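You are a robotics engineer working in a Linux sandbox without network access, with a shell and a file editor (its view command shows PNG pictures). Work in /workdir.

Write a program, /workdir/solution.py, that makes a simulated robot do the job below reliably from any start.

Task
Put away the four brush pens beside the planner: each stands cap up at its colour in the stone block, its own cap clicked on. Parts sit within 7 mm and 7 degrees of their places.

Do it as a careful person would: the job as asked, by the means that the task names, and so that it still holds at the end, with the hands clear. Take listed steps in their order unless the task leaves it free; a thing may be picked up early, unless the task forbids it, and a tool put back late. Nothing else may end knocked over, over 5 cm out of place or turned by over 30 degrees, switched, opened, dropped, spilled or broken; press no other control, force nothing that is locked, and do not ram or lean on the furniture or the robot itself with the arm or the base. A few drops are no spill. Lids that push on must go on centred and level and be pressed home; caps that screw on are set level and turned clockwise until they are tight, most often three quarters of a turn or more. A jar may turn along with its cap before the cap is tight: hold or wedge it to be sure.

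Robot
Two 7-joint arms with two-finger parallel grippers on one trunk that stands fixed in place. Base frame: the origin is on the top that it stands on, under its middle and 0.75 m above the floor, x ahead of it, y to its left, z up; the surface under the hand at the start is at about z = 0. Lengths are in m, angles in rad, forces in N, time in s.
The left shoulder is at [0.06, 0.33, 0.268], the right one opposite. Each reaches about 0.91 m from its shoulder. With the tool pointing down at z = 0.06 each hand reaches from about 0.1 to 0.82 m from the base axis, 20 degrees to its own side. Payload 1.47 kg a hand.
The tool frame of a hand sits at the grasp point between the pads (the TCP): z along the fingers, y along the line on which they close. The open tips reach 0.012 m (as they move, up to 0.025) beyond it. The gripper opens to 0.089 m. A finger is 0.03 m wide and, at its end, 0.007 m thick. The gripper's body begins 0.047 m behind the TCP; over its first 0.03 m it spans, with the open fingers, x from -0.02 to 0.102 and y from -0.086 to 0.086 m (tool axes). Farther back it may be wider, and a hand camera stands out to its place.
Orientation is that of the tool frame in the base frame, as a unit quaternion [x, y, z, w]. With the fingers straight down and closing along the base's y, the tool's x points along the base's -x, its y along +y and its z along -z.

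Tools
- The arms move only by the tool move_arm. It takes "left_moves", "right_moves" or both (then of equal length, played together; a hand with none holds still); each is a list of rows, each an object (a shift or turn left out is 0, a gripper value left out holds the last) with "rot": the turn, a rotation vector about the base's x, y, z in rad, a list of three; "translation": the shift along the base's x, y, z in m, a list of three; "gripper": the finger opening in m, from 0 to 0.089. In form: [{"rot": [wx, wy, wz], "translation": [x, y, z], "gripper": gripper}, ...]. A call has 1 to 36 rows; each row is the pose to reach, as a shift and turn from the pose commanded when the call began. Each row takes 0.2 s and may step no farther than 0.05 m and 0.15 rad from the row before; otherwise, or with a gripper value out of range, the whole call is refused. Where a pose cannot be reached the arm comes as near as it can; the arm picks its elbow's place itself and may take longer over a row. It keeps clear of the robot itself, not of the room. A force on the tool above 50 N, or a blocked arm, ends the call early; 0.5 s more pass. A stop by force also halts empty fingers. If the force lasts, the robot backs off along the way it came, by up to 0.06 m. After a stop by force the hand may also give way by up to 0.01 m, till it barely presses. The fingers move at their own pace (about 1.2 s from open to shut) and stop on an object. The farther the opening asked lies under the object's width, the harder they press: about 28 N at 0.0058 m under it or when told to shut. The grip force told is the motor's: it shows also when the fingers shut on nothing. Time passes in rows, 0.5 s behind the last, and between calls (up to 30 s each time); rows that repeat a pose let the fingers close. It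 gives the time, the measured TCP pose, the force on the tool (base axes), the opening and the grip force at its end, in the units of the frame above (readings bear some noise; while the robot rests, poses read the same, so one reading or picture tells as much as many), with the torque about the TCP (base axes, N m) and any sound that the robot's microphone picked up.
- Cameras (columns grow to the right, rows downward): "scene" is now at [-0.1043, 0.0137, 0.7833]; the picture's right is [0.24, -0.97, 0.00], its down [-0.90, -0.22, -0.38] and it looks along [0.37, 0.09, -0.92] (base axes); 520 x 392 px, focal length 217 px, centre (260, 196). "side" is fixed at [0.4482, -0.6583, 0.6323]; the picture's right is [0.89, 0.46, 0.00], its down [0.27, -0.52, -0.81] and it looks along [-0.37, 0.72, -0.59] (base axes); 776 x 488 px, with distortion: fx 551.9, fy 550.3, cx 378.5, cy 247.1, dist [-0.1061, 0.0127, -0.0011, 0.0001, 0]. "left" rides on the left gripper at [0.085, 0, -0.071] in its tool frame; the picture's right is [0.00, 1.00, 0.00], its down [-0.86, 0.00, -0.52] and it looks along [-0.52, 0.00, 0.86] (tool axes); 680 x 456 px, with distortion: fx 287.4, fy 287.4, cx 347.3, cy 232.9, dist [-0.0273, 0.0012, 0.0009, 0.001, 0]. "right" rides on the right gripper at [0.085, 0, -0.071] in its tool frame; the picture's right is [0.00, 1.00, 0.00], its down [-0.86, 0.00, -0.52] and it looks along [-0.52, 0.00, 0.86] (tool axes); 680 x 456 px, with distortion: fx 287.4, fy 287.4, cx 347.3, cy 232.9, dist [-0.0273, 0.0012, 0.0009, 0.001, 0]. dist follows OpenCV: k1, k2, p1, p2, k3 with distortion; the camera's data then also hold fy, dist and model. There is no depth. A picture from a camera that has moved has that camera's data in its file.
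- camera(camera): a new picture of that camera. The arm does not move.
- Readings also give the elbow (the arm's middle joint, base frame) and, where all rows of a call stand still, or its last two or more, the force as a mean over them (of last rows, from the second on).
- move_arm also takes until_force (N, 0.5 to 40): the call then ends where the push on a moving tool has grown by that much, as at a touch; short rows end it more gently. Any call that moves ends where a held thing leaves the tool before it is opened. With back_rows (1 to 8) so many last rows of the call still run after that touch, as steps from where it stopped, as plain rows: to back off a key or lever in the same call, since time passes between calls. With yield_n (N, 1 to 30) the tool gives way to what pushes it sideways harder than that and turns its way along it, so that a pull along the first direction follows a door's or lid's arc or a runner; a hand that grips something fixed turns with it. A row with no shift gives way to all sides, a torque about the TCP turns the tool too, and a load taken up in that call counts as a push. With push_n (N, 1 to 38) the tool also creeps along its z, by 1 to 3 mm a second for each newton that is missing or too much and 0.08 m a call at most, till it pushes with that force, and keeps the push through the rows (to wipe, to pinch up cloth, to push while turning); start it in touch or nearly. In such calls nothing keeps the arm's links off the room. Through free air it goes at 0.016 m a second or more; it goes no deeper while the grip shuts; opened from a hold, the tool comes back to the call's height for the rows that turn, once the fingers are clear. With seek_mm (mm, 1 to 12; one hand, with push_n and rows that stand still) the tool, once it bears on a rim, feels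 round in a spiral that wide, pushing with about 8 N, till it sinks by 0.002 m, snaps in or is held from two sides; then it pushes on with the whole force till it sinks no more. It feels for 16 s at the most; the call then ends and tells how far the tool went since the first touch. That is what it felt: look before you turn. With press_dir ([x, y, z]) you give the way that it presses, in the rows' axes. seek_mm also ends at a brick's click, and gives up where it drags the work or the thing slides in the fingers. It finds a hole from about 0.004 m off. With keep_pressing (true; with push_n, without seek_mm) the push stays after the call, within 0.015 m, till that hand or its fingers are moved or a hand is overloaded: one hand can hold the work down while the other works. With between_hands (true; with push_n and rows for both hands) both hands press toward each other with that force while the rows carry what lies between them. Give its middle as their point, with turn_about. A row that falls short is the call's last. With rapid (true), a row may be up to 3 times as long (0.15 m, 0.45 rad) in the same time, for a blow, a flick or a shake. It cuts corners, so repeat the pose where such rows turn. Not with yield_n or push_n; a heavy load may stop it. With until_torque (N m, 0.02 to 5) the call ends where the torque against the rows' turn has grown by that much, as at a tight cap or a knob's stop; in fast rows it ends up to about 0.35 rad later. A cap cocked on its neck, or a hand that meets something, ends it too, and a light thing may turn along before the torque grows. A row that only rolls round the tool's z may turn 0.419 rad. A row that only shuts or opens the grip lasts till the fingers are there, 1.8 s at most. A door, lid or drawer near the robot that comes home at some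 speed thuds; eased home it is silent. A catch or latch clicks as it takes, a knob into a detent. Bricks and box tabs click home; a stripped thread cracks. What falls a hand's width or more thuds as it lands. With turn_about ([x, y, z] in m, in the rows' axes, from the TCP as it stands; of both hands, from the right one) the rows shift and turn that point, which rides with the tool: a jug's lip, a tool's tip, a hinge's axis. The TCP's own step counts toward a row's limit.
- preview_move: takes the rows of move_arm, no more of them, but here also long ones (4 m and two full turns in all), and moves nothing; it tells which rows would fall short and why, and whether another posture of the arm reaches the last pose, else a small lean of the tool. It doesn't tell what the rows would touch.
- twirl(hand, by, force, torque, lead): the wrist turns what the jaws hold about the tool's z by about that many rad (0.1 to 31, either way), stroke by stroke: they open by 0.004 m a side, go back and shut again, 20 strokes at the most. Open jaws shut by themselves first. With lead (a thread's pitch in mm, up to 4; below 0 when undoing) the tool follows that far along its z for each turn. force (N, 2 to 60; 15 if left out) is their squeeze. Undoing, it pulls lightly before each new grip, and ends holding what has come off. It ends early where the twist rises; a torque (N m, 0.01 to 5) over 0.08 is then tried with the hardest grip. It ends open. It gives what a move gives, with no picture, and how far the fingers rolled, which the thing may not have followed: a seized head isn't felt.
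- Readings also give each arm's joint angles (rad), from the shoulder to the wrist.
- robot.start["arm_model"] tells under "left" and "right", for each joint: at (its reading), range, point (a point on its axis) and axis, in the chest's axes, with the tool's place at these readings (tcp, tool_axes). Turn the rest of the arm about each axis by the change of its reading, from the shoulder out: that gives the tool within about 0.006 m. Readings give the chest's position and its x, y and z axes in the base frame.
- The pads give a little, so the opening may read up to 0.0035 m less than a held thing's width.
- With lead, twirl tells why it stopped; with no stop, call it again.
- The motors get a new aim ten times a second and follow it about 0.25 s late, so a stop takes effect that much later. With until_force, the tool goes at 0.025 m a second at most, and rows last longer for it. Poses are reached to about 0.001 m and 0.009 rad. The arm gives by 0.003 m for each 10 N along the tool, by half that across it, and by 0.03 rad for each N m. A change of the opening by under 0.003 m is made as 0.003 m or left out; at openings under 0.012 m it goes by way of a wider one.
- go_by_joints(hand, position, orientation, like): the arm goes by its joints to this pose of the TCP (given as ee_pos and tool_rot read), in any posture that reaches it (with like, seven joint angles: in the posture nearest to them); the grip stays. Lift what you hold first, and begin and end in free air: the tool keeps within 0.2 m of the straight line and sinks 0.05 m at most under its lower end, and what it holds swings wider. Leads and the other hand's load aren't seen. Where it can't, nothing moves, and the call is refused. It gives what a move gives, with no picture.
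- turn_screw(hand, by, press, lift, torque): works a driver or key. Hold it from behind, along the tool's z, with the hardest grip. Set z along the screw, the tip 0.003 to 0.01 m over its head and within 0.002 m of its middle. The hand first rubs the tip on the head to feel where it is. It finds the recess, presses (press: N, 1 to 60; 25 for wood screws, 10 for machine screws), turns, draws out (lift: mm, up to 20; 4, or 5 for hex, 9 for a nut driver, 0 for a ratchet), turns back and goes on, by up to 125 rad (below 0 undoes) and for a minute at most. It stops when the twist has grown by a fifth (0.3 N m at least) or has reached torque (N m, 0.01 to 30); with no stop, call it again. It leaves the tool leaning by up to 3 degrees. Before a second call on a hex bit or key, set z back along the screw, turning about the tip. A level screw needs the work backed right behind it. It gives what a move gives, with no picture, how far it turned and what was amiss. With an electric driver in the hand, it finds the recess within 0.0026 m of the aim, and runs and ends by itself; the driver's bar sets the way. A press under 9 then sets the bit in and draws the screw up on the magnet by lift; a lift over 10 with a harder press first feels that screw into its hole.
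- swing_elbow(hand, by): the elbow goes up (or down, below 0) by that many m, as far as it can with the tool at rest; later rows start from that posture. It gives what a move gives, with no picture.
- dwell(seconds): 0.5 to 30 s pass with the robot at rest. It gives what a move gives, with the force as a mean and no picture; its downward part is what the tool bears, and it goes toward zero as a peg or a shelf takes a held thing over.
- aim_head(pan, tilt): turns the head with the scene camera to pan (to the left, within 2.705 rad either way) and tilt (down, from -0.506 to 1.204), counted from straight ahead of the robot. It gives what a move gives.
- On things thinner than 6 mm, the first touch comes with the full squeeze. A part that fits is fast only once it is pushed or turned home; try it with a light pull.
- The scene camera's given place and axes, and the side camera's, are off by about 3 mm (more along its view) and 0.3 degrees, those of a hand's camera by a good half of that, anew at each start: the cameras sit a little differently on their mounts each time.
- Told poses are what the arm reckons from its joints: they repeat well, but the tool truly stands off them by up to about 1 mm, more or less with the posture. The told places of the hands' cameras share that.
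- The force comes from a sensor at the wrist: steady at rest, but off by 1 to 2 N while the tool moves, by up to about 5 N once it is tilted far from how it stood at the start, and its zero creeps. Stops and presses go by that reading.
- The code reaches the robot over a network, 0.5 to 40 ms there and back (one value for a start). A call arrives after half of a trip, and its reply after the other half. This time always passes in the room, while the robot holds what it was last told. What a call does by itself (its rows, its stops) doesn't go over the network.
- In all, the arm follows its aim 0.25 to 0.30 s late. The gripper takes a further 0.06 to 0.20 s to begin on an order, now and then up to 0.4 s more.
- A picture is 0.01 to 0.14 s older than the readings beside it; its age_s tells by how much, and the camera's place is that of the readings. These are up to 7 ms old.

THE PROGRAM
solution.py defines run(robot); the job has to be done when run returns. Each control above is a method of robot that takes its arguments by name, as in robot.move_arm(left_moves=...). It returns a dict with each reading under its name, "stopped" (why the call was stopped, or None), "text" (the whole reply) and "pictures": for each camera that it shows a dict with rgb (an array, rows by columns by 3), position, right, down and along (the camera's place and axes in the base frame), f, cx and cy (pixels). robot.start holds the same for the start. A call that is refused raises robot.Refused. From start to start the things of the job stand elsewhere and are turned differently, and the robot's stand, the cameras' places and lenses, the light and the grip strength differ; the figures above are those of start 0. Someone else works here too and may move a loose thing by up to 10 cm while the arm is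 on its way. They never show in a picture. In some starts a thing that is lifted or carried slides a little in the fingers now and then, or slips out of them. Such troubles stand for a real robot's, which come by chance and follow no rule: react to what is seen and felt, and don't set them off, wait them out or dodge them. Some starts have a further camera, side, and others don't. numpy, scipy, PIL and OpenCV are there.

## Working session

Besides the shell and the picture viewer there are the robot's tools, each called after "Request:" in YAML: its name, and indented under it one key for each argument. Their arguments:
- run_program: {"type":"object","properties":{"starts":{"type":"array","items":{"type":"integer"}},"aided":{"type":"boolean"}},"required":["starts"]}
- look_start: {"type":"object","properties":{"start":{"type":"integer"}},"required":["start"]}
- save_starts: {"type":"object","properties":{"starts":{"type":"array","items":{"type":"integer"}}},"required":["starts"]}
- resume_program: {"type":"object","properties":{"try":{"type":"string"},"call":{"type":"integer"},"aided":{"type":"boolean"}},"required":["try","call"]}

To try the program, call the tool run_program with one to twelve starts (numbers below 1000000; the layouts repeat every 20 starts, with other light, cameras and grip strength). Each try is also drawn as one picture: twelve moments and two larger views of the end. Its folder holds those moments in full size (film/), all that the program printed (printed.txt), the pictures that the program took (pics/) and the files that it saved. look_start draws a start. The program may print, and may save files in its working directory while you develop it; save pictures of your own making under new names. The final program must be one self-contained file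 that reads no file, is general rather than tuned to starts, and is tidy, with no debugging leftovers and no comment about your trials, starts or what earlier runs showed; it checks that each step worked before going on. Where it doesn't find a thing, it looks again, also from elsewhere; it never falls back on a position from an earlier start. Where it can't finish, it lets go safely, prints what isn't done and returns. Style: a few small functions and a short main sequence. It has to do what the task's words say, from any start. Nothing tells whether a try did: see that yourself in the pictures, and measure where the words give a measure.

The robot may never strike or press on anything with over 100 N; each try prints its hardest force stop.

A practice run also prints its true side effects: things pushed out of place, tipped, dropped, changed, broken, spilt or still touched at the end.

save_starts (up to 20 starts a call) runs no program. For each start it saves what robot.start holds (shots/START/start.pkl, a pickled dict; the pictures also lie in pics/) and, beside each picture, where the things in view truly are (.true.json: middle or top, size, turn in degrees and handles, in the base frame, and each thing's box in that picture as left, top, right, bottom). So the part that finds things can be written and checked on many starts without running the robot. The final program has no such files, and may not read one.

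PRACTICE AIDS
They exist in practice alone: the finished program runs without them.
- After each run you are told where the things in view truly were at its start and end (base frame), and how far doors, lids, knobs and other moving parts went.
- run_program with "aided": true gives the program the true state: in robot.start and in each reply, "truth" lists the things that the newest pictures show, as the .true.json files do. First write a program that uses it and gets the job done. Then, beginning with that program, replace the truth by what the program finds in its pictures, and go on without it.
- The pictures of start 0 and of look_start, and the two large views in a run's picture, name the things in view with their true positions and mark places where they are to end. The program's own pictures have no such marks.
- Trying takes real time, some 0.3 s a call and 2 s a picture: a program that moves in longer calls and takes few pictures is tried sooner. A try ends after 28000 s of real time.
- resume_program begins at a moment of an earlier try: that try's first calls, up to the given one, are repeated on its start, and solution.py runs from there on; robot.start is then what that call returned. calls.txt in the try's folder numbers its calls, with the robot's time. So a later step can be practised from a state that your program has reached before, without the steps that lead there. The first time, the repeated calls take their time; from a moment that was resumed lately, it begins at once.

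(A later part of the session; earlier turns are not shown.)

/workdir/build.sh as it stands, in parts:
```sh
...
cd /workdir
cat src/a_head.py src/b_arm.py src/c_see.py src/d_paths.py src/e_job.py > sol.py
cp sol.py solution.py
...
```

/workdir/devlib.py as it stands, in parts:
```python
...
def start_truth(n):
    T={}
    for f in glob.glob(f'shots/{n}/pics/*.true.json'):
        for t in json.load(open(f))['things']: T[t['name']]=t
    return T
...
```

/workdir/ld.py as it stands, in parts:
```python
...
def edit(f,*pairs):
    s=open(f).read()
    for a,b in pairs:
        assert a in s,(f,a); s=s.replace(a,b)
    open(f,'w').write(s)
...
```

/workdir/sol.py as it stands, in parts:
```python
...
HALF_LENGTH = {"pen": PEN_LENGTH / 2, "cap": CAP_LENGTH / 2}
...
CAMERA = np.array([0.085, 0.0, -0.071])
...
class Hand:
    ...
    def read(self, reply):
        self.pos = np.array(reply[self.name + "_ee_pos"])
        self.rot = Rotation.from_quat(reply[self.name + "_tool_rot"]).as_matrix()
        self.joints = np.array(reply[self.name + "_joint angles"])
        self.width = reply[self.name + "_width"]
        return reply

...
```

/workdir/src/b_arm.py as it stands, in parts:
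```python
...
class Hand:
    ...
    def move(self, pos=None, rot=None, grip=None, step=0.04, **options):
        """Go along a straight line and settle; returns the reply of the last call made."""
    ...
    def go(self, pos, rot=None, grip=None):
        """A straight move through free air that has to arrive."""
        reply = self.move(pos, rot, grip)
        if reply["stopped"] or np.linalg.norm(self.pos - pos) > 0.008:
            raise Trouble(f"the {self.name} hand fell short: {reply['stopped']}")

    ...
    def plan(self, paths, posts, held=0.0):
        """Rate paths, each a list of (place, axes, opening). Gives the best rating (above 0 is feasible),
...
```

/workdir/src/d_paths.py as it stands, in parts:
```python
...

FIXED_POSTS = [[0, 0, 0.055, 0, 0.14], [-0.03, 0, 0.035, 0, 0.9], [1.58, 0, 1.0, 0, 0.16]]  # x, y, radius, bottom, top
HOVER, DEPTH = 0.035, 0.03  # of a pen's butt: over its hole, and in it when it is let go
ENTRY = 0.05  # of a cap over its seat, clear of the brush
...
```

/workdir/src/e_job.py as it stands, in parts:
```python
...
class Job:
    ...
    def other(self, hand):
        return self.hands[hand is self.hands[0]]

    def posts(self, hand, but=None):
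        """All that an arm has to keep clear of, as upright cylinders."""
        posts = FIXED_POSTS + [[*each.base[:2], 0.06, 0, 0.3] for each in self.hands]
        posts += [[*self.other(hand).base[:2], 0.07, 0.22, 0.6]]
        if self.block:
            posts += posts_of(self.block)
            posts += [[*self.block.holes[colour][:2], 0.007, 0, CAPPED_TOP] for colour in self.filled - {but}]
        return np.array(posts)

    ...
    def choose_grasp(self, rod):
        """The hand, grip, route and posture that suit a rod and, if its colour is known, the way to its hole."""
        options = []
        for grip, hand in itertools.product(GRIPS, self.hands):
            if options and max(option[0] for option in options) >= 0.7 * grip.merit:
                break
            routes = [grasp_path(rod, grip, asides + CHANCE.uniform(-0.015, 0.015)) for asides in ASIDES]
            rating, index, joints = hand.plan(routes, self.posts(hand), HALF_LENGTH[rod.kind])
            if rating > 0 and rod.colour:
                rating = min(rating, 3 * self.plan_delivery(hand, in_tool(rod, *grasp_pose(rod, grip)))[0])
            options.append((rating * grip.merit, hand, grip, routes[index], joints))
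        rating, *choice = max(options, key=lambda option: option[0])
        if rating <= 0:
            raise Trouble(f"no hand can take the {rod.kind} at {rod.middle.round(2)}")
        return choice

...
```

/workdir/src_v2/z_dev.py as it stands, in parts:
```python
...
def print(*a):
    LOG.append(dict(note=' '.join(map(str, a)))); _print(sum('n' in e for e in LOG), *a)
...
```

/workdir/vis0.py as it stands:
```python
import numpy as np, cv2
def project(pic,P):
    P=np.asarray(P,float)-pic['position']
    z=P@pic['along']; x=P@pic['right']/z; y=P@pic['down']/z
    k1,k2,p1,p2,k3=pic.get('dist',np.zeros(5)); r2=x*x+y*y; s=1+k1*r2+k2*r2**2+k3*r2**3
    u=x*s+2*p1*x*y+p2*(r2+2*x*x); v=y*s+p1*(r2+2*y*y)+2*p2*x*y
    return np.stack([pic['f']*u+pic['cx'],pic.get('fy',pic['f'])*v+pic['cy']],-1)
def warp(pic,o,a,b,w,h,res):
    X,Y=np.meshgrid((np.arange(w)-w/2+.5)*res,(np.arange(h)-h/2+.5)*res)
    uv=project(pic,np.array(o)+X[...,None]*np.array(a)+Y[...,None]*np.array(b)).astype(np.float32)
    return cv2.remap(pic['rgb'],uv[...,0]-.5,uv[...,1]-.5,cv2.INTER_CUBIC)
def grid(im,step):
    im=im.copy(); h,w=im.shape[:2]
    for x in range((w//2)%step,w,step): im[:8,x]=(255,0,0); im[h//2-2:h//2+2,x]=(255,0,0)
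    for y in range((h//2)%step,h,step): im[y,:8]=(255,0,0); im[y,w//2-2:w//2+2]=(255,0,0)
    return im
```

```bash
cd /workdir && python3 - <<'E'
exec(open('ld.py').read())
import json
# where the stores truly stand, over all layouts
for n in (0,3,7,12):
    T=start_truth(n)
    T=T if isinstance(T,dict) else {x['name']:x for x in T}
    print(n,[(k[:14],np.round(v.get('centre',v.get('top',[0,0,0])),2).tolist(),np.round(v.get('size',[0]),2).tolist()) for k,v in T.items() if not any(w in k for w in('brush pen','pen cap'))])
E
cat devlib.py | head -40
```

```text
0 [('stone pen bloc', [0.14, -0.09, 0.03], [0.19, 0.07, 0.06]), ('sepia fineline', [0.62, -0.14, 0.12], [0.01, 0.01, 0.04]), ('blush highligh', [0.62, -0.16, 0.12], [0.01, 0.01, 0.04]), ('black fineline', [0.62, -0.11, 0.12], [0.01, 0.01, 0.04]), ('binder clip le', [0.38, 0.28, 0.02], [0]), ('left calendar ', [0.4, 0.21, 0.01], [0]), ('planner cover', [0.4, 0.22, 0.01], [0]), ('wire binder cl', [0.38, 0.29, 0.0], [0.04, 0.03, 0.0])]
3 [('stone pen bloc', [0.2, -0.14, 0.03], [0.19, 0.07, 0.06]), ('planner spine', [0.44, 0.03, 0.01], [0]), ('right calendar', [0.46, -0.03, 0.01], [0]), ('left calendar ', [0.42, 0.1, 0.01], [0]), ('planner', [0.46, -0.04, 0.01], [0.16, 0.22, 0.01]), ('planner cover', [0.42, 0.1, 0.01], [0]), ('binder clip le', [0.5, -0.1, 0.02], [0]), ('elastic strap', [0.47, -0.08, 0.0], [0])]
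7 [('stone pen bloc', [0.19, -0.15, 0.03], [0.19, 0.07, 0.06]), ('right calendar', [0.46, -0.03, 0.01], [0]), ('left calendar ', [0.44, 0.1, 0.01], [0]), ('planner', [0.47, -0.04, 0.01], [0.16, 0.22, 0.01]), ('planner cover', [0.44, 0.11, 0.01], [0]), ('binder clip le', [0.5, -0.1, 0.02], [0]), ('blush highligh', [0.67, -0.26, 0.12], [0.01, 0.01, 0.04]), ('sepia fineline', [0.67, -0.24, 0.12], [0.01, 0.01, 0.04])]
12 [('stone pen bloc', [0.21, -0.02, 0.03], [0.19, 0.07, 0.06]), ('binder clip le', [0.36, 0.27, 0.02], [0]), ('olive highligh', [0.43, 0.36, 0.01], [0.01, 0.01, 0.04]), ('black fineline', [0.67, -0.11, 0.12], [0.01, 0.01, 0.04]), ('sepia fineline', [0.67, -0.14, 0.12], [0.01, 0.01, 0.04]), ('olive highligh', [0.38, 0.38, 0.01], [0.01, 0.01, 0.12]), ('wire binder cl', [0.36, 0.28, 0.0], [0.04, 0.03, 0.0]), ('blush highligh', [0.67, -0.16, 0.12], [0.01, 0.01, 0.04])]
import pickle,json,glob,time
import numpy as np
np.set_printoptions(precision=4,suppress=True,linewidth=200)
class FakeRobot:
    def __init__(s,n): s.start=pickle.load(open(f'shots/{n}/start.pkl','rb'))
    def move_arm(s,**k): return {**s.start,'stopped':None}
    def camera(s,camera): return s.start
def start_truth(n):
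    T={}
    for f in glob.glob(f'shots/{n}/pics/*.true.json'):
        for t in json.load(open(f))['things']: T[t['name']]=t
    return T
def true_world(T):
    b=T['stone pen block']; y=np.radians(b['yaw']); row=heading(y); mid=np.array(b['centre'])-0.007*np.cross(row,UP); mid[2]=BLOCK_TOP
    block=Block(mid,y,1-np.eye(4)); rods=[]
    for c in COLOURS:
        for kind,n in [('pen',c+' brush pen'),('cap',c+' pen cap')]:
            if n not in T: continue
            t=T[n]; ax=heading(np.radians(t['yaw']+90)); m=np.array(t['centre'])
            if kind=='pen':
                if ax@(np.array(T['sage pen cap']['centre'])+[.1,0,0]-m)<0: ax=-ax
                el=np.radians(abs(90-t['tilt'])); ax=ax*np.cos(el)+UP*np.sin(el)
            rods.append(Rod(kind,m,ax,colour=c))
    return block,rods
```

View /workdir/start0/pics/000_scene.png

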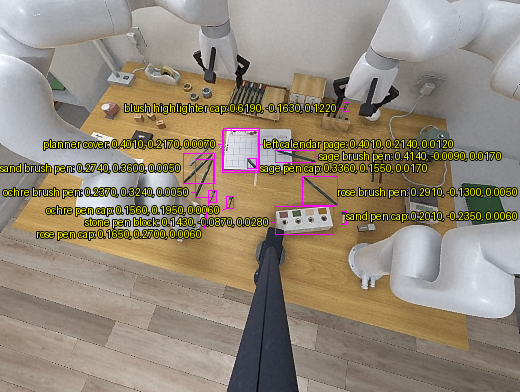

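```bash
cd /workdir && python3 - <<'E'
exec(open('ld.py').read())
edit('src/d_paths.py',("FIXED_POSTS = [[0, 0, 0.055, 0, 0.14], [-0.03, 0, 0.035, 0, 0.9], [1.58, 0, 1.0, 0, 0.16]]  # x, y, radius, bottom, top\n",
"""FIXED_POSTS = [  # x, y, radius, bottom, top: the head's pole and the crowded far corners of the desk
    [0, 0, 0.055, 0, 0.14], [-0.03, 0, 0.035, 0, 0.9], [0.75, 0.62, 0.28, 0, 0.16], [0.75, -0.62, 0.28, 0, 0.16]]
STORES_FRONT, STORES_TOP = 0.58, 0.16
"""))
edit('src/e_job.py',
('''    def posts(self, hand, but=None):
        """All that an arm has to keep clear of, as upright cylinders."""
        posts = FIXED_POSTS + [[*each.base[:2], 0.06, 0, 0.3] for each in self.hands]
        posts += [[*self.other(hand).base[:2], 0.07, 0.22, 0.6]]
''','''    def posts(self, hand, but=None, reach=0.0):
        """All that an arm has to keep clear of, as upright cylinders, if the desk is free as far as reach."""
        posts = FIXED_POSTS + [[*each.base[:2], 0.06, 0, 0.3] for each in self.hands]
        posts += [[*self.other(hand).base[:2], 0.07, 0.22, 0.6], [1 + max(STORES_FRONT, reach), 0, 1, 0, STORES_TOP]]
'''),
("            rating, index, joints = hand.plan(routes, self.posts(hand), HALF_LENGTH[rod.kind])\n",
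 "            rating, index, joints = hand.plan(routes, self.posts(hand, reach=rod.middle[0] + 0.05), HALF_LENGTH[rod.kind])\n"))
edit('src/b_arm.py',('''        """A straight move through free air that has to arrive."""
        reply = self.move(pos, rot, grip)
''','''        """A straight move through free air that has to arrive; low down near the stores it feels its way."""
        wary = pos[2] < STORES_TOP and pos[0] + max(self.rot[0] @ CAMERA, 0) > STORES_FRONT - 0.05
        reply = self.move(pos, rot, grip, **({"until_force": 4} if wary else {}))
'''))
E
cp -r src src_v3; ./build.sh dev; (time python3 feas2.py) 2>&1 | cut -c1-220
```

```text
1071 solution.py
0 swings,refused,travels [29, 6, 22]  (7s)
1 swings,refused,travels [27, 5, 22]  (6s)
2 swings,refused,travels [27, 5, 22]  (6s)
3 swings,refused,travels [27, 5, 22]  (10s)
4 swings,refused,travels [34, 9, 25]  (6s)
5 swings,refused,travels [30, 6, 23]  (6s)
6 swings,refused,travels [29, 5, 23]  (8s)
7 swings,refused,travels [29, 5, 23]  (7s)
8 swings,refused,travels [29, 4, 23]  (7s)
9 swings,refused,travels [27, 4, 22]  (6s)
10 swings,refused,travels [28, 5, 22]  (5s)
11 swings,refused,travels [30, 6, 23]  (6s)
12 swings,refused,travels [23, 3, 20]  (5s)
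13 swings,refused,travels [30, 6, 22]  (6s)
14 swings,refused,travels [27, 3, 22]  (7s)
15 swings,refused,travels [26, 4, 22]  (7s)
16 swings,refused,travels [30, 5, 23]  (11s)
17 swings,refused,travels [29, 5, 23]  (10s)
18 swings,refused,travels [29, 5, 23]  (7s)
19 swings,refused,travels [30, 6, 23]  (6s)
20 swings,refused,travels [28, 5, 22]  (6s)
21 swings,refused,travels [27, 5, 22]  (7s)
22 swings,refused,travels [27, 5, 22]  (6s)
23 swings,refused,travels [27, 5, 22]  (6s)
24 swings,refused,travels [34, 8, 25]  (8s)
25 swings,refused,travels [30, 6, 23]  (6s)
26 swings,refused,travels [29, 5, 23]  (8s)
27 swings,refused,travels [29, 5, 23]  (8s)
28 swings,refused,travels [31, 6, 23]  (10s)
29 swings,refused,travels [27, 4, 22]  (9s)
30 swings,refused,travels [28, 5, 22]  (7s)
31 swings,refused,travels [30, 6, 23]  (8s)
32 swings,refused,travels [23, 3, 20]  (5s)
33 swings,refused,travels [30, 6, 22]  (7s)
34 swings,refused,travels [27, 3, 22]  (8s)
35 swings,refused,travels [26, 4, 22]  (9s)
36 swings,refused,travels [29, 5, 23]  (9s)
37 swings,refused,travels [29, 5, 23]  (7s)
38 swings,refused,travels [29, 5, 23]  (7s)
39 swings,refused,travels [31, 6, 23]  (5s)

real	2m34.567s
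user	4m31.382s
sys	0m12.178s
```

Request:
run_program:
  starts: [43,53,54,55,56,57,58,59,60,61,62,63]
  aided: true

```text
start 43: the program ran to its end; ended at 596 s after 332 calls; force stops 0; side effects: none; picture: runs/019_start43/film.png
truly, at the start (base frame, m): stone pen block middle [0.195, -0.137, 0.028], turned 116.0 degrees; ochre brush pen middle [0.287, 0.224, 0.005], turned -93.0 degrees; sand brush pen middle [0.266, 0.301, 0.005], turned -108.0 degrees; sage brush pen middle [0.448, -0.121, 0.017], turned 9.0 degrees; rose brush pen middle [0.349, -0.228, 0.005], turned 149.0 degrees; ochre pen cap middle [0.206, 0.095, 0.006], turned -90.0 degrees; sand pen cap middle [0.257, -0.299, 0.006], turned -84.0 degrees; sage pen cap middle [0.362, 0.039, 0.017], turned 146.0 degrees; rose pen cap middle [0.222, 0.171, 0.006], turned -95.0 degrees; left calendar page middle [0.424, 0.101, 0.012], its own corners [[0.309, 0.141, 0.014], [0.343, 0.007, 0.009], [0.542, 0.061, 0.009], [0.504, 0.193, 0.014]], 100% lying open; planner cover middle [0.424, 0.104, 0.007], turned to 177.9 degrees (shut 0.0, open 180.0); binder clip lever middle [0.404, 0.168, 0.015], turned to 32.5 degrees (shut 0.0, open 67.0); wire binder clip middle [0.402, 0.179, 0.002], turned 102.0 degrees; right calendar page middle [0.46, -0.034, 0.013], its own corners [[0.343, 0.007, 0.009], [0.381, -0.125, 0.014], [0.575, -0.073, 0.014], [0.542, 0.06, 0.009]], 100% lying open; bookmark ribbon middle [0.309, 0.005, 0.002], its own corners [[0.342, 0.008, 0.006], [0.34, 0.016, 0.006], [0.276, 0.002, 0.0], [0.278, -0.006, 0.0]], 100% lying open; planner middle [0.463, -0.038, 0.007], turned -75.0 degrees
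truly, at the end (base frame, m): stone pen block middle [0.195, -0.137, 0.028], turned 116.0 degrees; ochre brush pen middle [0.218, -0.203, 0.102], turned 33.0 degrees; sand brush pen middle [0.198, -0.161, 0.102], turned 101.0 degrees; sage brush pen middle [0.178, -0.12, 0.102], turned 150.0 degrees; rose brush pen middle [0.159, -0.078, 0.102], turned -69.0 degrees; ochre pen cap middle [0.217, -0.203, 0.177], turned -110.0 degrees; sand pen cap middle [0.198, -0.161, 0.177], turned -61.0 degrees; sage pen cap middle [0.178, -0.12, 0.177], turned -59.0 degrees; rose pen cap middle [0.159, -0.078, 0.177], turned -69.0 degrees; print key middle [0.316, -0.632, 0.039], slid to -0.0 (shut 0.0, open 0.002); shopping card middle [0.34, 0.73, 0.0], its own corners [[0.308, 0.785, 0.0], [0.299, 0.681, 0.0], [0.372, 0.674, 0.0], [0.382, 0.779, 0.0]], 100% lying open; label printer's power key middle [0.316, -0.584, 0.039], slid to -0.0 (shut 0.0, open 0.002); label printer middle [0.36, -0.61, 0.018], turned -90.0 degrees; cassette flap middle [0.39, -0.61, 0.035], turned to -0.0 degrees (shut 0.0, open 110.0); misspelt label middle [0.245, -0.59, 0.0], turned -66.0 degrees; punch plunger middle [0.492, 0.75, 0.043], slid to -0.0 (shut 0.0, open 0.007)
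truly, parts that move: planner cover turns from 0 (shut) to 180 (open) degrees: 177.9 at the start, 177.9 to 177.9 on the way, 177.9 at the end; binder clip lever turns from 0 (shut) to 67 (open) degrees: 32.5 at the start, 32.3 to 32.6 on the way, 32.6 at the end; label printer's power key slides from 0 (shut) to 2 (open) mm: -0 at the start, -0 to -0 on the way, -0 at the end; cassette flap turns from 0 (shut) to 110 (open) degrees: -0 at the start, -0 to -0 on the way, -0 at the end; print key slides from 0 (shut) to 2 (open) mm: -0 at the start, -0 to -0 on the way, -0 at the end; binder clip lever turns from 0 (shut) to 68 (open) degrees: 31.4 at the start, 31.4 to 31.4 on the way, 31.4 at the end; punch plunger slides from 0 (shut) to 7 (open) mm: -0 at the start, -0 to -0 on the way, -0 at the end; ink pad lid turns from 0 (shut) to 175 (open) degrees: -0 at the start, -0 to -0 on the way, -0 at the end
66 Trying again: the pen is not where it was.

start 53: the program ran to its end; ended at 450 s after 271 calls; force stops 0; side effects: none; picture: runs/019_start53/film.png
truly, at the start (base frame, m): stone pen block middle [0.162, -0.072, 0.028], turned -74.0 degrees; ochre brush pen middle [0.237, 0.275, 0.005], turned -93.0 degrees; sand brush pen middle [0.274, 0.31, 0.005], turned -114.0 degrees; sage brush pen middle [0.378, -0.072, 0.017], turned 16.0 degrees; rose brush pen middle [0.317, -0.167, 0.005], turned 154.0 degrees; ochre pen cap middle [0.156, 0.145, 0.006], turned -90.0 degrees; sand pen cap middle [0.201, -0.285, 0.006], turned -90.0 degrees; sage pen cap middle [0.272, 0.075, 0.017], turned 154.0 degrees; rose pen cap middle [0.156, 0.22, 0.006], turned -90.0 degrees; left calendar page middle [0.326, 0.145, 0.012], its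 own corners [[0.207, 0.169, 0.014], [0.257, 0.041, 0.009], [0.447, 0.12, 0.009], [0.393, 0.246, 0.014]], 100% lying open; planner cover middle [0.325, 0.147, 0.007], turned to 177.9 degrees (shut 0.0, open 180.0); binder clip lever middle [0.297, 0.209, 0.015], turned to 32.3 degrees (shut 0.0, open 67.0); olive highlighter cap middle [0.379, 0.305, 0.006], turned 67.0 degrees; wire binder clip middle [0.293, 0.219, 0.002], turned 110.0 degrees; right calendar page middle [0.379, 0.016, 0.013], its own corners [[0.257, 0.041, 0.009], [0.312, -0.085, 0.014], [0.498, -0.009, 0.014], [0.447, 0.12, 0.009]], 100% lying open; planner middle [0.382, 0.012, 0.007], turned -68.0 degrees
truly, at the end (base frame, m): stone pen block middle [0.162, -0.072, 0.028], turned -74.0 degrees; ochre brush pen middle [0.15, -0.003, 0.102], turned 140.0 degrees; sand brush pen middle [0.162, -0.048, 0.102], turned 161.0 degrees; sage brush pen middle [0.174, -0.092, 0.102], turned 120.0 degrees; rose brush pen middle [0.188, -0.136, 0.102], turned -100.0 degrees; ochre pen cap middle [0.15, -0.003, 0.177], turned -30.0 degrees; sand pen cap middle [0.162, -0.048, 0.177], turned -30.0 degrees; sage pen cap middle [0.174, -0.092, 0.177], turned -88.0 degrees; rose pen cap middle [0.188, -0.136, 0.177], turned -120.0 degrees; shopping card middle [0.29, 0.78, 0.0], its own corners [[0.258, 0.836, 0.0], [0.249, 0.731, 0.0], [0.322, 0.724, 0.0], [0.331, 0.829, 0.0]], 100% lying open; print key middle [0.266, -0.582, 0.039], slid to -0.0 (shut 0.0, open 0.002); ink pad lid middle [0.349, 0.6, 0.014], turned to -0.0 degrees (shut 0.0, open 175.0); punch plunger middle [0.442, 0.8, 0.043], slid to -0.0 (shut 0.0, open 0.007); cassette flap middle [0.34, -0.56, 0.035], turned to -0.0 degrees (shut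 0.0, open 110.0); sepia ink pad middle [0.35, 0.6, 0.006], turned -90.0 degrees; swatch card middle [0.21, 0.6, 0.0], its own corners [[0.166, 0.647, 0.0], [0.181, 0.543, 0.0], [0.254, 0.553, 0.0], [0.239, 0.657, 0.0]], 100% lying open
truly, parts that move: planner cover turns from 0 (shut) to 180 (open) degrees: 177.9 at the start, 177.9 to 177.9 on the way, 177.9 at the end; binder clip lever turns from 0 (shut) to 67 (open) degrees: 32.3 at the start, 32 to 33.8 on the way, 32.3 at the end; print key slides from 0 (shut) to 2 (open) mm: -0 at the start, -0 to -0 on the way, -0 at the end; cassette flap turns from 0 (shut) to 110 (open) degrees: -0 at the start, -0 to -0 on the way, -0 at the end; label printer's power key slides from 0 (shut) to 2 (open) mm: -0 at the start, -0 to -0 on the way, -0 at the end; binder clip lever turns from 0 (shut) to 68 (open) degrees: 31.4 at the start, 31.4 to 31.4 on the way, 31.4 at the end; ink pad lid turns from 0 (shut) to 175 (open) degrees: -0 at the start, -0 to -0 on the way, -0 at the end; punch plunger slides from 0 (shut) to 7 (open) mm: -0 at the start, -0 to -0 on the way, -0 at the end

start 54: the program ran to its end; ended at 1038 s after 483 calls; force stops 0; side effects: none; picture: runs/019_start54/film.png
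truly, at the start (base frame, m): stone pen block middle [0.232, -0.107, 0.028], turned -84.0 degrees; ochre brush pen middle [0.29, 0.326, 0.005], turned -89.0 degrees; sand brush pen middle [0.324, 0.36, 0.005], turned -114.0 degrees; sage brush pen middle [0.426, -0.035, 0.017], turned 13.0 degrees; rose brush pen middle [0.367, -0.117, 0.005], turned 154.0 degrees; ochre pen cap middle [0.219, 0.191, 0.006], turned -86.0 degrees; sand pen cap middle [0.251, -0.235, 0.006], turned -90.0 degrees; sage pen cap middle [0.329, 0.118, 0.017], turned 150.0 degrees; rose pen cap middle [0.206, 0.27, 0.006], turned -90.0 degrees; blush highlighter cap middle [0.669, -0.163, 0.122], turned 0.0 degrees; sepia fineliner cap middle [0.669, -0.137, 0.122], turned 0.0 degrees; black fineliner cap middle [0.669, -0.111, 0.122], turned 0.0 degrees; binder clip lever middle [0.474, -0.01, 0.015], turned to 31.4 degrees (shut 0.0, open 68.0); wire binder clip middle [0.478, -0.021, 0.002], turned -71.0 degrees; blush highlighter middle [0.67, -0.163, 0.066], turned 0.0 degrees; sepia fineliner middle [0.67, -0.137, 0.066], turned 0.0 degrees
truly, at the end (base frame, m): stone pen block middle [0.232, -0.107, 0.028], turned -84.0 degrees; ochre brush pen middle [0.233, -0.038, 0.102], turned 129.0 degrees; sand brush pen middle [0.237, -0.083, 0.102], turned 131.0 degrees; sage brush pen middle [0.241, -0.129, 0.102], turned 108.0 degrees; rose brush pen middle [0.247, -0.175, 0.102], turned -60.0 degrees; ochre pen cap middle [0.232, -0.038, 0.177], turned -40.0 degrees; sand pen cap middle [0.251, -0.235, 0.006], turned -90.0 degrees; sage pen cap middle [0.239, -0.129, 0.177], turned -33.0 degrees; rose pen cap middle [0.246, -0.175, 0.177], turned -109.0 degrees; swatch card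 middle [0.26, 0.65, 0.0], its own corners [[0.216, 0.697, 0.0], [0.231, 0.593, 0.0], [0.304, 0.603, 0.0], [0.289, 0.707, 0.0]], 100% lying open; shopping card middle [0.34, 0.83, 0.0], its own corners [[0.308, 0.885, 0.0], [0.299, 0.781, 0.0], [0.372, 0.774, 0.0], [0.382, 0.879, 0.0]], 100% lying open; ink pad lid middle [0.399, 0.65, 0.014], turned to -0.0 degrees (shut 0.0, open 175.0); sepia ink pad middle [0.4, 0.65, 0.006], turned -90.0 degrees; print key middle [0.316, -0.532, 0.039], slid to -0.0 (shut 0.0, open 0.002); 'to do' stamp middle [0.488, 0.702, 0.017], turned -78.0 degrees; punch plunger middle [0.492, 0.85, 0.043], slid to -0.0 (shut 0.0, open 0.007)
truly, parts that move: binder clip lever turns from 0 (shut) to 68 (open) degrees: 31.4 at the start, 31.4 to 31.4 on the way, 31.4 at the end; cassette flap turns from 0 (shut) to 110 (open) degrees: -0 at the start, -0 to -0 on the way, -0 at the end; label printer's power key slides from 0 (shut) to 2 (open) mm: -0 at the start, -0 to -0 on the way, -0 at the end; print key slides from 0 (shut) to 2 (open) mm: -0 at the start, -0 to -0 on the way, -0 at the end; shavings drawer slides from 0 (shut) to 50 (open) mm: 0 at the start, 0 to 0 on the way, 0 at the end; planner cover turns from 0 (shut) to 180 (open) degrees: 177.9 at the start, 177.9 to 177.9 on the way, 177.9 at the end; binder clip lever turns from 0 (shut) to 67 (open) degrees: 32.2 at the start, 32.2 to 32.2 on the way, 32.2 at the end; binder clip lever turns from 0 (shut) to 68 (open) degrees: 31.4 at the start, 31.4 to 31.4 on the way, 31.4 at the end
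125 Trying again: the cap is not where it was.
153 Trying again: the cap is not where it was.
337 Trying again: no hand can take the cap at [ 0.25 -0.24  0.01].
375 Trying again: the sand cap is not to be seen.
407 Trying again: the sand cap is not to be seen.
442 Trying again: the sand cap is not to be seen.
482 Trying again: the sand cap is not to be seen.
483 Not done: cap of sand.

start 55: the program ran to its end; ended at 453 s after 276 calls; force stops 0; side effects: none; picture: runs/019_start55/film.png
truly, at the start (base frame, m): stone pen block middle [0.192, -0.102, 0.028], turned 96.0 degrees; ochre brush pen middle [0.287, 0.274, 0.005], turned -93.0 degrees; sand brush pen middle [0.288, 0.347, 0.005], turned -110.0 degrees; sage brush pen middle [0.479, -0.04, 0.017], turned 32.0 degrees; rose brush pen middle [0.361, -0.183, 0.005], turned 153.0 degrees; ochre pen cap middle [0.206, 0.145, 0.006], turned -90.0 degrees; sand pen cap middle [0.256, -0.252, 0.006], turned -86.0 degrees; sage pen cap middle [0.337, 0.073, 0.017], turned 169.0 degrees; rose pen cap middle [0.203, 0.205, 0.006], turned -90.0 degrees; sepia fineliner cap middle [0.669, -0.187, 0.122], turned 0.0 degrees; black fineliner cap middle [0.669, -0.161, 0.122], turned 0.0 degrees; blush highlighter cap middle [0.669, -0.213, 0.122], turned 0.0 degrees; left calendar page middle [0.37, 0.155, 0.012], its own corners [[0.248, 0.146, 0.014], [0.332, 0.036, 0.009], [0.494, 0.163, 0.009], [0.407, 0.271, 0.014]], 100% lying open; binder clip lever middle [0.325, 0.209, 0.015], turned to 32.0 degrees (shut 0.0, open 67.0); sepia fineliner middle [0.67, -0.187, 0.066], turned 0.0 degrees; black fineliner middle [0.67, -0.161, 0.066], turned 0.0 degrees
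truly, at the end (base frame, m): stone pen block middle [0.192, -0.102, 0.028], turned 96.0 degrees; ochre brush pen middle [0.192, -0.171, 0.102], turned 31.0 degrees; sand brush pen middle [0.188, -0.126, 0.102], turned 90.0 degrees; sage brush pen middle [0.183, -0.08, 0.102], turned 131.0 degrees; rose brush pen middle [0.179, -0.034, 0.102], turned -80.0 degrees; ochre pen cap middle [0.192, -0.171, 0.177], turned -129.0 degrees; sand pen cap middle [0.188, -0.126, 0.177], turned -80.0 degrees; sage pen cap middle [0.183, -0.08, 0.177], turned -80.0 degrees; rose pen cap middle [0.179, -0.034, 0.177], turned -40.0 degrees; print key middle [0.316, -0.582, 0.039], slid to -0.0 (shut 0.0, open 0.002); shopping card middle [0.34, 0.78, 0.0], its own corners [[0.308, 0.835, 0.0], [0.299, 0.731, 0.0], [0.372, 0.724, 0.0], [0.382, 0.829, 0.0]], 100% lying open; swatch card middle [0.26, 0.6, 0.0], its own corners [[0.216, 0.647, 0.0], [0.231, 0.543, 0.0], [0.304, 0.553, 0.0], [0.289, 0.657, 0.0]], 100% lying open; label printer's power key middle [0.316, -0.534, 0.039], slid to -0.0 (shut 0.0, open 0.002); label printer middle [0.36, -0.56, 0.018], turned -90.0 degrees; ink pad lid middle [0.399, 0.6, 0.014], turned to -0.0 degrees (shut 0.0, open 175.0); cassette flap middle [0.39, -0.56, 0.035], turned to -0.0 degrees (shut 0.0, open 110.0)
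truly, parts that move: binder clip lever turns from 0 (shut) to 67 (open) degrees: 32 at the start, 32 to 32.3 on the way, 32.3 at the end; cassette flap turns from 0 (shut) to 110 (open) degrees: -0 at the start, -0 to -0 on the way, -0 at the end; label printer's power key slides from 0 (shut) to 2 (open) mm: -0 at the start, -0 to -0 on the way, -0 at the end; print key slides from 0 (shut) to 2 (open) mm: -0 at the start, -0 to -0 on the way, -0 at the end; binder clip lever turns from 0 (shut) to 68 (open) degrees: 31.4 at the start, 31.4 to 31.4 on the way, 31.4 at the end; ink pad lid turns from 0 (shut) to 175 (open) degrees: -0 at the start, -0 to -0 on the way, -0 at the end; planner cover turns from 0 (shut) to 180 (open) degrees: 177.9 at the start, 177.9 to 177.9 on the way, 177.9 at the end; binder clip lever turns from 0 (shut) to 68 (open) degrees: 31.4 at the start, 31.4 to 31.4 on the way, 31.4 at the end

start 56: the program ran to its end; ended at 558 s after 324 calls; force stops 0; side effects: none; picture: runs/019_start56/film.png
truly, at the start (base frame, m): stone pen block middle [0.193, -0.187, 0.028], turned 174.0 degrees; ochre brush pen middle [0.287, 0.274, 0.005], turned -93.0 degrees; sand brush pen middle [0.324, 0.31, 0.005], turned -114.0 degrees; sage brush pen middle [0.451, -0.079, 0.017], turned 14.0 degrees; rose brush pen middle [0.367, -0.167, 0.005], turned 154.0 degrees; ochre pen cap middle [0.206, 0.145, 0.006], turned -90.0 degrees; sand pen cap middle [0.251, -0.285, 0.006], turned -90.0 degrees; sage pen cap middle [0.351, 0.072, 0.017], turned 151.0 degrees; rose pen cap middle [0.206, 0.22, 0.006], turned -90.0 degrees; right calendar page middle [0.456, 0.009, 0.013], its own corners [[0.335, 0.039, 0.009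], [0.385, -0.09, 0.014], [0.574, -0.02, 0.014], [0.528, 0.11, 0.009]], 100% lying open; left calendar page middle [0.407, 0.14, 0.012], its own corners [[0.289, 0.169, 0.014], [0.335, 0.039, 0.009], [0.528, 0.11, 0.009], [0.478, 0.239, 0.014]], 100% lying open; review page middle [0.456, 0.009, 0.012], its own corners [[0.335, 0.039, 0.009], [0.385, -0.09, 0.014], [0.574, -0.02, 0.014], [0.528, 0.11, 0.009]], 100% lying open; planner cover middle [0.406, 0.142, 0.007], turned to 177.9 degrees (shut 0.0, open 180.0); planner middle [0.459, 0.005, 0.007], turned -70.0 degrees; bookmark ribbon middle [0.301, 0.034, 0.002], its own corners [[0.334, 0.04, 0.006], [0.331, 0.048, 0.006], [0.268, 0.028, 0.0], [0.271, 0.02, 0.0]], 100% lying open; blush highlighter cap middle [0.669, -0.213, 0.122], turned 0.0 degrees
truly, at the end (base frame, m): stone pen block middle [0.193, -0.188, 0.028], turned 174.0 degrees; ochre brush pen middle [0.261, -0.202, 0.102], turned 70.0 degrees; sand brush pen middle [0.216, -0.194, 0.102], turned 24.0 degrees; sage brush pen middle [0.169, -0.192, 0.102], turned -156.0 degrees; rose brush pen middle [0.124, -0.184, 0.102], turned -36.0 degrees; ochre pen cap middle [0.261, -0.202, 0.177], turned -50.0 degrees; sand pen cap middle [0.216, -0.19, 0.177], turned -9.0 degrees; sage pen cap middle [0.169, -0.192, 0.177], turned -9.0 degrees; rose pen cap middle [0.124, -0.18, 0.177], turned -16.0 degrees; shopping card middle [0.34, 0.78, 0.0], its own corners [[0.308, 0.835, 0.0], [0.299, 0.731, 0.0], [0.372, 0.724, 0.0], [0.382, 0.829, 0.0]], 100% lying open; print key middle [0.316, -0.582, 0.039], slid to -0.0 (shut 0.0, open 0.002); swatch card middle [0.26, 0.6, 0.0], its own corners [[0.216, 0.647, 0.0], [0.231, 0.543, 0.0], [0.304, 0.553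, 0.0], [0.289, 0.657, 0.0]], 100% lying open; label printer's power key middle [0.316, -0.534, 0.039], slid to -0.0 (shut 0.0, open 0.002); ink pad lid middle [0.399, 0.6, 0.014], turned to -0.0 degrees (shut 0.0, open 175.0); label printer middle [0.36, -0.56, 0.018], turned -90.0 degrees; cassette flap middle [0.39, -0.56, 0.035], turned to -0.0 degrees (shut 0.0, open 110.0)
truly, parts that move: planner cover turns from 0 (shut) to 180 (open) degrees: 177.9 at the start, 177.9 to 177.9 on the way, 177.9 at the end; cassette flap turns from 0 (shut) to 110 (open) degrees: -0 at the start, -0 to -0 on the way, -0 at the end; label printer's power key slides from 0 (shut) to 2 (open) mm: -0 at the start, -0 to -0 on the way, -0 at the end; print key slides from 0 (shut) to 2 (open) mm: -0 at the start, -0 to -0 on the way, -0 at the end; binder clip lever turns from 0 (shut) to 68 (open) degrees: 31.4 at the start, 31.4 to 31.4 on the way, 31.4 at the end; ink pad lid turns from 0 (shut) to 175 (open) degrees: -0 at the start, -0 to -0 on the way, -0 at the end; binder clip lever turns from 0 (shut) to 67 (open) degrees: 32.9 at the start, 32 to 34.2 on the way, 32.3 at the end; punch plunger slides from 0 (shut) to 7 (open) mm: -0 at the start, -0 to -0 on the way, -0 at the end
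226 Trying again: the cap does not click.

start 57: the program ran to its end; ended at 442 s after 274 calls; force stops 0; side effects: none; picture: runs/019_start57/film.png
truly, at the start (base frame, m): stone pen block middle [0.206, -0.114, 0.028], turned -109.0 degrees; ochre brush pen middle [0.287, 0.274, 0.005], turned -93.0 degrees; sand brush pen middle [0.324, 0.31, 0.005], turned -114.0 degrees; sage brush pen middle [0.418, -0.054, 0.017], turned 13.0 degrees; rose brush pen middle [0.344, -0.18, 0.005], turned 152.0 degrees; ochre pen cap middle [0.206, 0.145, 0.006], turned -90.0 degrees; sand pen cap middle [0.251, -0.285, 0.006], turned -90.0 degrees; sage pen cap middle [0.32, 0.099, 0.017], turned 151.0 degrees; rose pen cap middle [0.198, 0.213, 0.006], turned -92.0 degrees; sepia fineliner cap middle [0.669, -0.187, 0.122], turned 0.0 degrees; blush highlighter cap middle [0.669, -0.213, 0.122], turned 0.0 degrees; black fineliner cap middle [0.669, -0.161, 0.122], turned 0.0 degrees; left calendar page middle [0.377, 0.166, 0.012], its own corners [[0.259, 0.196, 0.014], [0.303, 0.066, 0.009], [0.497, 0.134, 0.009], [0.449, 0.264, 0.014]], 100% lying open; planner cover middle [0.376, 0.168, 0.007], turned to 177.9 degrees (shut 0.0, open 180.0); right calendar page middle [0.423, 0.034, 0.013], its own corners [[0.303, 0.065, 0.009], [0.351, -0.064, 0.014], [0.541, 0.004, 0.014], [0.497, 0.134, 0.009]], 100% lying open; binder clip lever middle [0.466, -0.028, 0.015], turned to 31.4 degrees (shut 0.0, open 68.0)
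truly, at the end (base frame, m): stone pen block middle [0.206, -0.114, 0.028], turned -109.0 degrees; ochre brush pen middle [0.235, -0.05, 0.102], turned 131.0 degrees; sand brush pen middle [0.22, -0.094, 0.102], turned 71.0 degrees; sage brush pen middle [0.206, -0.138, 0.102], turned 101.0 degrees; rose brush pen middle [0.191, -0.181, 0.102], turned -91.0 degrees; ochre pen cap middle [0.235, -0.051, 0.177], turned -38.0 degrees; sand pen cap middle [0.22, -0.094, 0.177], turned -89.0 degrees; sage pen cap middle [0.206, -0.138, 0.177], turned -89.0 degrees; rose pen cap middle [0.191, -0.181, 0.177], turned -99.0 degrees; shopping card middle [0.34, 0.78, 0.0], its own corners [[0.308, 0.835, 0.0], [0.299, 0.731, 0.0], [0.372, 0.724, 0.0], [0.382, 0.829, 0.0]], 100% lying open; print key middle [0.316, -0.582, 0.039], slid to -0.0 (shut 0.0, open 0.002); swatch card middle [0.26, 0.6, 0.0], its own corners [[0.216, 0.647, 0.0], [0.231, 0.543, 0.0], [0.304, 0.553, 0.0], [0.289, 0.657, 0.0]], 100% lying open; label printer's power key middle [0.316, -0.534, 0.039], slid to -0.0 (shut 0.0, open 0.002); ink pad lid middle [0.399, 0.6, 0.014], turned to -0.0 degrees (shut 0.0, open 175.0); label printer middle [0.36, -0.56, 0.018], turned -90.0 degrees; cassette flap middle [0.39, -0.56, 0.035], turned to -0.0 degrees (shut 0.0, open 110.0)
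truly, parts that move: planner cover turns from 0 (shut) to 180 (open) degrees: 177.9 at the start, 177.9 to 178 on the way, 177.9 at the end; binder clip lever turns from 0 (shut) to 68 (open) degrees: 31.4 at the start, 31.4 to 31.4 on the way, 31.4 at the end; cassette flap turns from 0 (shut) to 110 (open) degrees: -0 at the start, -0 to -0 on the way, -0 at the end; label printer's power key slides from 0 (shut) to 2 (open) mm: -0 at the start, -0 to -0 on the way, -0 at the end; print key slides from 0 (shut) to 2 (open) mm: -0 at the start, -0 to -0 on the way, -0 at the end; binder clip lever turns from 0 (shut) to 67 (open) degrees: 32.3 at the start, 32 to 33.5 on the way, 33.5 at the end; planner spine turns from -2 (shut) to 93 (open) degrees: 89 at the start, 89 to 89 on the way, 89 at the end; ink pad lid turns from 0 (shut) to 175 (open) degrees: -0 at the start, -0 to -0 on the way, -0 at the end

start 58: the program ran to its end; ended at 451 s after 273 calls; force stops 0; side effects: none; picture: runs/019_start58/film.png
truly, at the start (base frame, m): stone pen block middle [0.235, -0.116, 0.028], turned -97.0 degrees; ochre brush pen middle [0.287, 0.274, 0.005], turned -93.0 degrees; sand brush pen middle [0.324, 0.31, 0.005], turned -114.0 degrees; sage brush pen middle [0.441, -0.072, 0.017], turned 17.0 degrees; rose brush pen middle [0.367, -0.167, 0.005], turned 154.0 degrees; ochre pen cap middle [0.206, 0.145, 0.006], turned -90.0 degrees; sand pen cap middle [0.251, -0.285, 0.006], turned -90.0 degrees; sage pen cap middle [0.334, 0.074, 0.017], turned 154.0 degrees; rose pen cap middle [0.206, 0.22, 0.006], turned -90.0 degrees; left calendar page middle [0.386, 0.145, 0.012], its own corners [[0.267, 0.168, 0.014], [0.319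, 0.04, 0.009], [0.508, 0.121, 0.009], [0.452, 0.247, 0.014]], 100% lying open; planner cover middle [0.385, 0.147, 0.007], turned to 177.9 degrees (shut 0.0, open 180.0); binder clip lever middle [0.357, 0.208, 0.015], turned to 32.5 degrees (shut 0.0, open 67.0); wire binder clip middle [0.353, 0.219, 0.002], turned 111.0 degrees; right calendar page middle [0.441, 0.016, 0.013], its own corners [[0.319, 0.04, 0.009], [0.375, -0.086, 0.014], [0.56, -0.007, 0.014], [0.508, 0.121, 0.009]], 100% lying open; review page middle [0.441, 0.016, 0.012], its own corners [[0.319, 0.04, 0.009], [0.375, -0.086, 0.014], [0.56, -0.007, 0.014], [0.508, 0.121, 0.009]], 100% lying open; planner middle [0.444, 0.013, 0.007], turned -67.0 degrees
truly, at the end (base frame, m): stone pen block middle [0.235, -0.116, 0.028], turned -97.0 degrees; ochre brush pen middle [0.251, -0.048, 0.102], turned 130.0 degrees; sand brush pen middle [0.245, -0.093, 0.102], turned 60.0 degrees; sage brush pen middle [0.239, -0.139, 0.102], turned 112.0 degrees; rose brush pen middle [0.233, -0.185, 0.102], turned -71.0 degrees; ochre pen cap middle [0.25, -0.048, 0.177], turned -49.0 degrees; sand pen cap middle [0.245, -0.093, 0.177], turned -70.0 degrees; sage pen cap middle [0.239, -0.139, 0.177], turned -89.0 degrees; rose pen cap middle [0.233, -0.185, 0.177], turned -109.0 degrees; shopping card middle [0.34, 0.78, 0.0], its own corners [[0.308, 0.835, 0.0], [0.299, 0.731, 0.0], [0.372, 0.724, 0.0], [0.382, 0.829, 0.0]], 100% lying open; print key middle [0.316, -0.582, 0.039], slid to -0.0 (shut 0.0, open 0.002); swatch card middle [0.26, 0.6, 0.0], its own corners [[0.216, 0.647, 0.0], [0.231, 0.543, 0.0], [0.304, 0.553, 0.0], [0.289, 0.657, 0.0]], 100% lying open; label printer's power key middle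 [0.316, -0.534, 0.039], slid to -0.0 (shut 0.0, open 0.002); ink pad lid middle [0.399, 0.6, 0.014], turned to -0.0 degrees (shut 0.0, open 175.0); label printer middle [0.36, -0.56, 0.018], turned -90.0 degrees; cassette flap middle [0.39, -0.56, 0.035], turned to -0.0 degrees (shut 0.0, open 110.0)
truly, parts that move: planner cover turns from 0 (shut) to 180 (open) degrees: 177.9 at the start, 177.9 to 177.9 on the way, 177.9 at the end; binder clip lever turns from 0 (shut) to 67 (open) degrees: 32.5 at the start, 32 to 33.8 on the way, 32.4 at the end; cassette flap turns from 0 (shut) to 110 (open) degrees: -0 at the start, -0 to -0 on the way, -0 at the end; label printer's power key slides from 0 (shut) to 2 (open) mm: -0 at the start, -0 to -0 on the way, -0 at the end; print key slides from 0 (shut) to 2 (open) mm: -0 at the start, -0 to -0 on the way, -0 at the end; binder clip lever turns from 0 (shut) to 68 (open) degrees: 31.4 at the start, 31.4 to 31.4 on the way, 31.4 at the end; planner spine turns from -2 (shut) to 93 (open) degrees: 89 at the start, 89 to 89 on the way, 89 at the end; ink pad lid turns from 0 (shut) to 175 (open) degrees: -0 at the start, -0 to -0 on the way, -0 at the end

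start 59: the program ran to its end; ended at 460 s after 272 calls; force stops 0; side effects: none; picture: runs/019_start59/film.png
truly, at the start (base frame, m): stone pen block middle [0.132, -0.139, 0.028], turned -105.0 degrees; ochre brush pen middle [0.237, 0.274, 0.005], turned -93.0 degrees; sand brush pen middle [0.274, 0.31, 0.005], turned -114.0 degrees; sage brush pen middle [0.389, -0.074, 0.017], turned 16.0 degrees; rose brush pen middle [0.289, -0.187, 0.005], turned 150.0 degrees; ochre pen cap middle [0.156, 0.145, 0.006], turned -90.0 degrees; sand pen cap middle [0.201, -0.285, 0.006], turned -90.0 degrees; sage pen cap middle [0.284, 0.074, 0.017], turned 153.0 degrees; rose pen cap middle [0.152, 0.209, 0.006], turned -94.0 degrees; blush highlighter cap middle [0.619, -0.213, 0.122], turned 0.0 degrees; sepia fineliner cap middle [0.619, -0.187, 0.122], turned 0.0 degrees; black fineliner cap middle [0.619, -0.161, 0.122], turned 0.0 degrees; right calendar page middle [0.39, 0.014, 0.013], its own corners [[0.269, 0.04, 0.009], [0.323, -0.087, 0.014], [0.509, -0.011, 0.014], [0.459, 0.118, 0.009]], 100% lying open; planner middle [0.393, 0.01, 0.007], turned -68.0 degrees; left calendar page middle [0.338, 0.143, 0.012], its own corners [[0.218, 0.168, 0.014], [0.269, 0.04, 0.009], [0.459, 0.118, 0.009], [0.405, 0.244, 0.014]], 100% lying open; bookmark ribbon middle [0.235, 0.034, 0.002], its own corners [[0.268, 0.041, 0.006], [0.265, 0.049, 0.006], [0.203, 0.027, 0.0], [0.206, 0.019, 0.0]], 100% lying open
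truly, at the end (base frame, m): stone pen block middle [0.132, -0.139, 0.028], turned -105.0 degrees; ochre brush pen middle [0.158, -0.074, 0.102], turned 150.0 degrees; sand brush pen middle [0.146, -0.118, 0.102], turned 89.0 degrees; sage brush pen middle [0.133, -0.163, 0.102], turned 105.0 degrees; rose brush pen middle [0.122, -0.207, 0.102], turned -102.0 degrees; ochre pen cap middle [0.158, -0.074, 0.177], turned -63.0 degrees; sand pen cap middle [0.146, -0.118, 0.177], turned -100.0 degrees; sage pen cap middle [0.133, -0.163, 0.177], turned -99.0 degrees; rose pen cap middle [0.122, -0.207, 0.177], turned -100.0 degrees; shopping card middle [0.29, 0.78, 0.0], its own corners [[0.258, 0.835, 0.0], [0.249, 0.731, 0.0], [0.322, 0.724, 0.0], [0.332, 0.829, 0.0]], 100% lying open; print key middle [0.266, -0.582, 0.039], slid to -0.0 (shut 0.0, open 0.002); ink pad lid middle [0.349, 0.6, 0.014], turned to -0.0 degrees (shut 0.0, open 175.0); punch plunger middle [0.442, 0.8, 0.043], slid to -0.0 (shut 0.0, open 0.007); cassette flap middle [0.34, -0.56, 0.035], turned to -0.0 degrees (shut 0.0, open 110.0); sepia ink pad middle [0.35, 0.6, 0.006], turned -90.0 degrees; swatch card middle [0.21, 0.6, 0.0], its own corners [[0.166, 0.647, 0.0], [0.181, 0.543, 0.0], [0.254, 0.553, 0.0], [0.239, 0.657, 0.0]], 100% lying open
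truly, parts that move: cassette flap turns from 0 (shut) to 110 (open) degrees: -0 at the start, -0 to -0 on the way, -0 at the end; label printer's power key slides from 0 (shut) to 2 (open) mm: -0 at the start, -0 to -0 on the way, -0 at the end; print key slides from 0 (shut) to 2 (open) mm: -0 at the start, -0 to -0 on the way, -0 at the end; binder clip lever turns from 0 (shut) to 68 (open) degrees: 31.4 at the start, 31.4 to 31.4 on the way, 31.4 at the end; planner cover turns from 0 (shut) to 180 (open) degrees: 177.9 at the start, 177.9 to 177.9 on the way, 177.9 at the end; binder clip lever turns from 0 (shut) to 67 (open) degrees: 32.2 at the start, 32.2 to 33 on the way, 32.2 at the end; punch plunger slides from 0 (shut) to 7 (open) mm: -0 at the start, -0 to -0 on the way, -0 at the end; ink pad lid turns from 0 (shut) to 175 (open) degrees: -0 at the start, -0 to -0 on the way, -0 at the end

start 60: the program ran to its end; ended at 450 s after 276 calls; force stops 0; side effects: none; picture: runs/019_start60/film.png
truly, at the start (base frame, m): stone pen block middle [0.143, -0.087, 0.028], turned 110.0 degrees; ochre brush pen middle [0.237, 0.324, 0.005], turned -93.0 degrees; sand brush pen middle [0.274, 0.36, 0.005], turned -114.0 degrees; sage brush pen middle [0.414, -0.009, 0.017], turned 6.0 degrees; rose brush pen middle [0.291, -0.13, 0.005], turned 149.0 degrees; ochre pen cap middle [0.156, 0.195, 0.006], turned -90.0 degrees; sand pen cap middle [0.201, -0.235, 0.006], turned -90.0 degrees; sage pen cap middle [0.336, 0.155, 0.017], turned 143.0 degrees; rose pen cap middle [0.165, 0.27, 0.006], turned -95.0 degrees; blush highlighter cap middle [0.619, -0.163, 0.122], turned 0.0 degrees; sepia fineliner cap middle [0.619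, -0.137, 0.122], turned 0.0 degrees; black fineliner cap middle [0.619, -0.111, 0.122], turned 0.0 degrees; blush highlighter middle [0.62, -0.163, 0.066], turned 0.0 degrees; sepia fineliner middle [0.62, -0.137, 0.066], turned 0.0 degrees; black fineliner middle [0.62, -0.111, 0.066], turned 0.0 degrees; binder clip lever middle [0.384, 0.282, 0.015], turned to 32.4 degrees (shut 0.0, open 67.0)
truly, at the end (base frame, m): stone pen block middle [0.143, -0.087, 0.028], turned 110.0 degrees; ochre brush pen middle [0.16, -0.154, 0.102], turned 41.0 degrees; sand brush pen middle [0.145, -0.111, 0.102], turned 109.0 degrees; sage brush pen middle [0.13, -0.068, 0.102], turned 140.0 degrees; rose brush pen middle [0.114, -0.024, 0.102], turned -79.0 degrees; ochre pen cap middle [0.16, -0.154, 0.177], turned -110.0 degrees; sand pen cap middle [0.145, -0.111, 0.177], turned -70.0 degrees; sage pen cap middle [0.13, -0.068, 0.177], turned -69.0 degrees; rose pen cap middle [0.114, -0.024, 0.177], turned -69.0 degrees; ink pad lid middle [0.349, 0.65, 0.014], turned to -0.0 degrees (shut 0.0, open 175.0); sepia ink pad middle [0.35, 0.65, 0.006], turned -90.0 degrees; 'to do' stamp middle [0.438, 0.702, 0.017], turned -78.0 degrees; print key middle [0.266, -0.532, 0.039], slid to -0.0 (shut 0.0, open 0.002); punch plunger middle [0.442, 0.85, 0.043], slid to -0.0 (shut 0.0, open 0.007); 'goals' stamp middle [0.462, 0.654, 0.017], turned -111.0 degrees; 'done' stamp middle [0.429, 0.592, 0.017], turned -57.0 degrees
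truly, parts that move: binder clip lever turns from 0 (shut) to 67 (open) degrees: 32.4 at the start, 32 to 32.9 on the way, 32 at the end; cassette flap turns from 0 (shut) to 110 (open) degrees: -0 at the start, -0 to -0 on the way, -0 at the end; shavings drawer slides from 0 (shut) to 50 (open) mm: 0 at the start, 0 to 0 on the way, 0 at the end; planner cover turns from 0 (shut) to 180 (open) degrees: 177.9 at the start, 177.9 to 177.9 on the way, 177.9 at the end; print key slides from 0 (shut) to 2 (open) mm: -0 at the start, -0 to -0 on the way, -0 at the end; label printer's power key slides from 0 (shut) to 2 (open) mm: -0 at the start, -0 to -0 on the way, -0 at the end; binder clip lever turns from 0 (shut) to 68 (open) degrees: 31.4 at the start, 31.4 to 31.4 on the way, 31.4 at the end; ink pad lid turns from 0 (shut) to 175 (open) degrees: -0 at the start, -0 to -0 on the way, -0 at the end

start 61: the program ran to its end; ended at 484 s after 297 calls; force stops 0; side effects: none; picture: runs/019_start61/film.png
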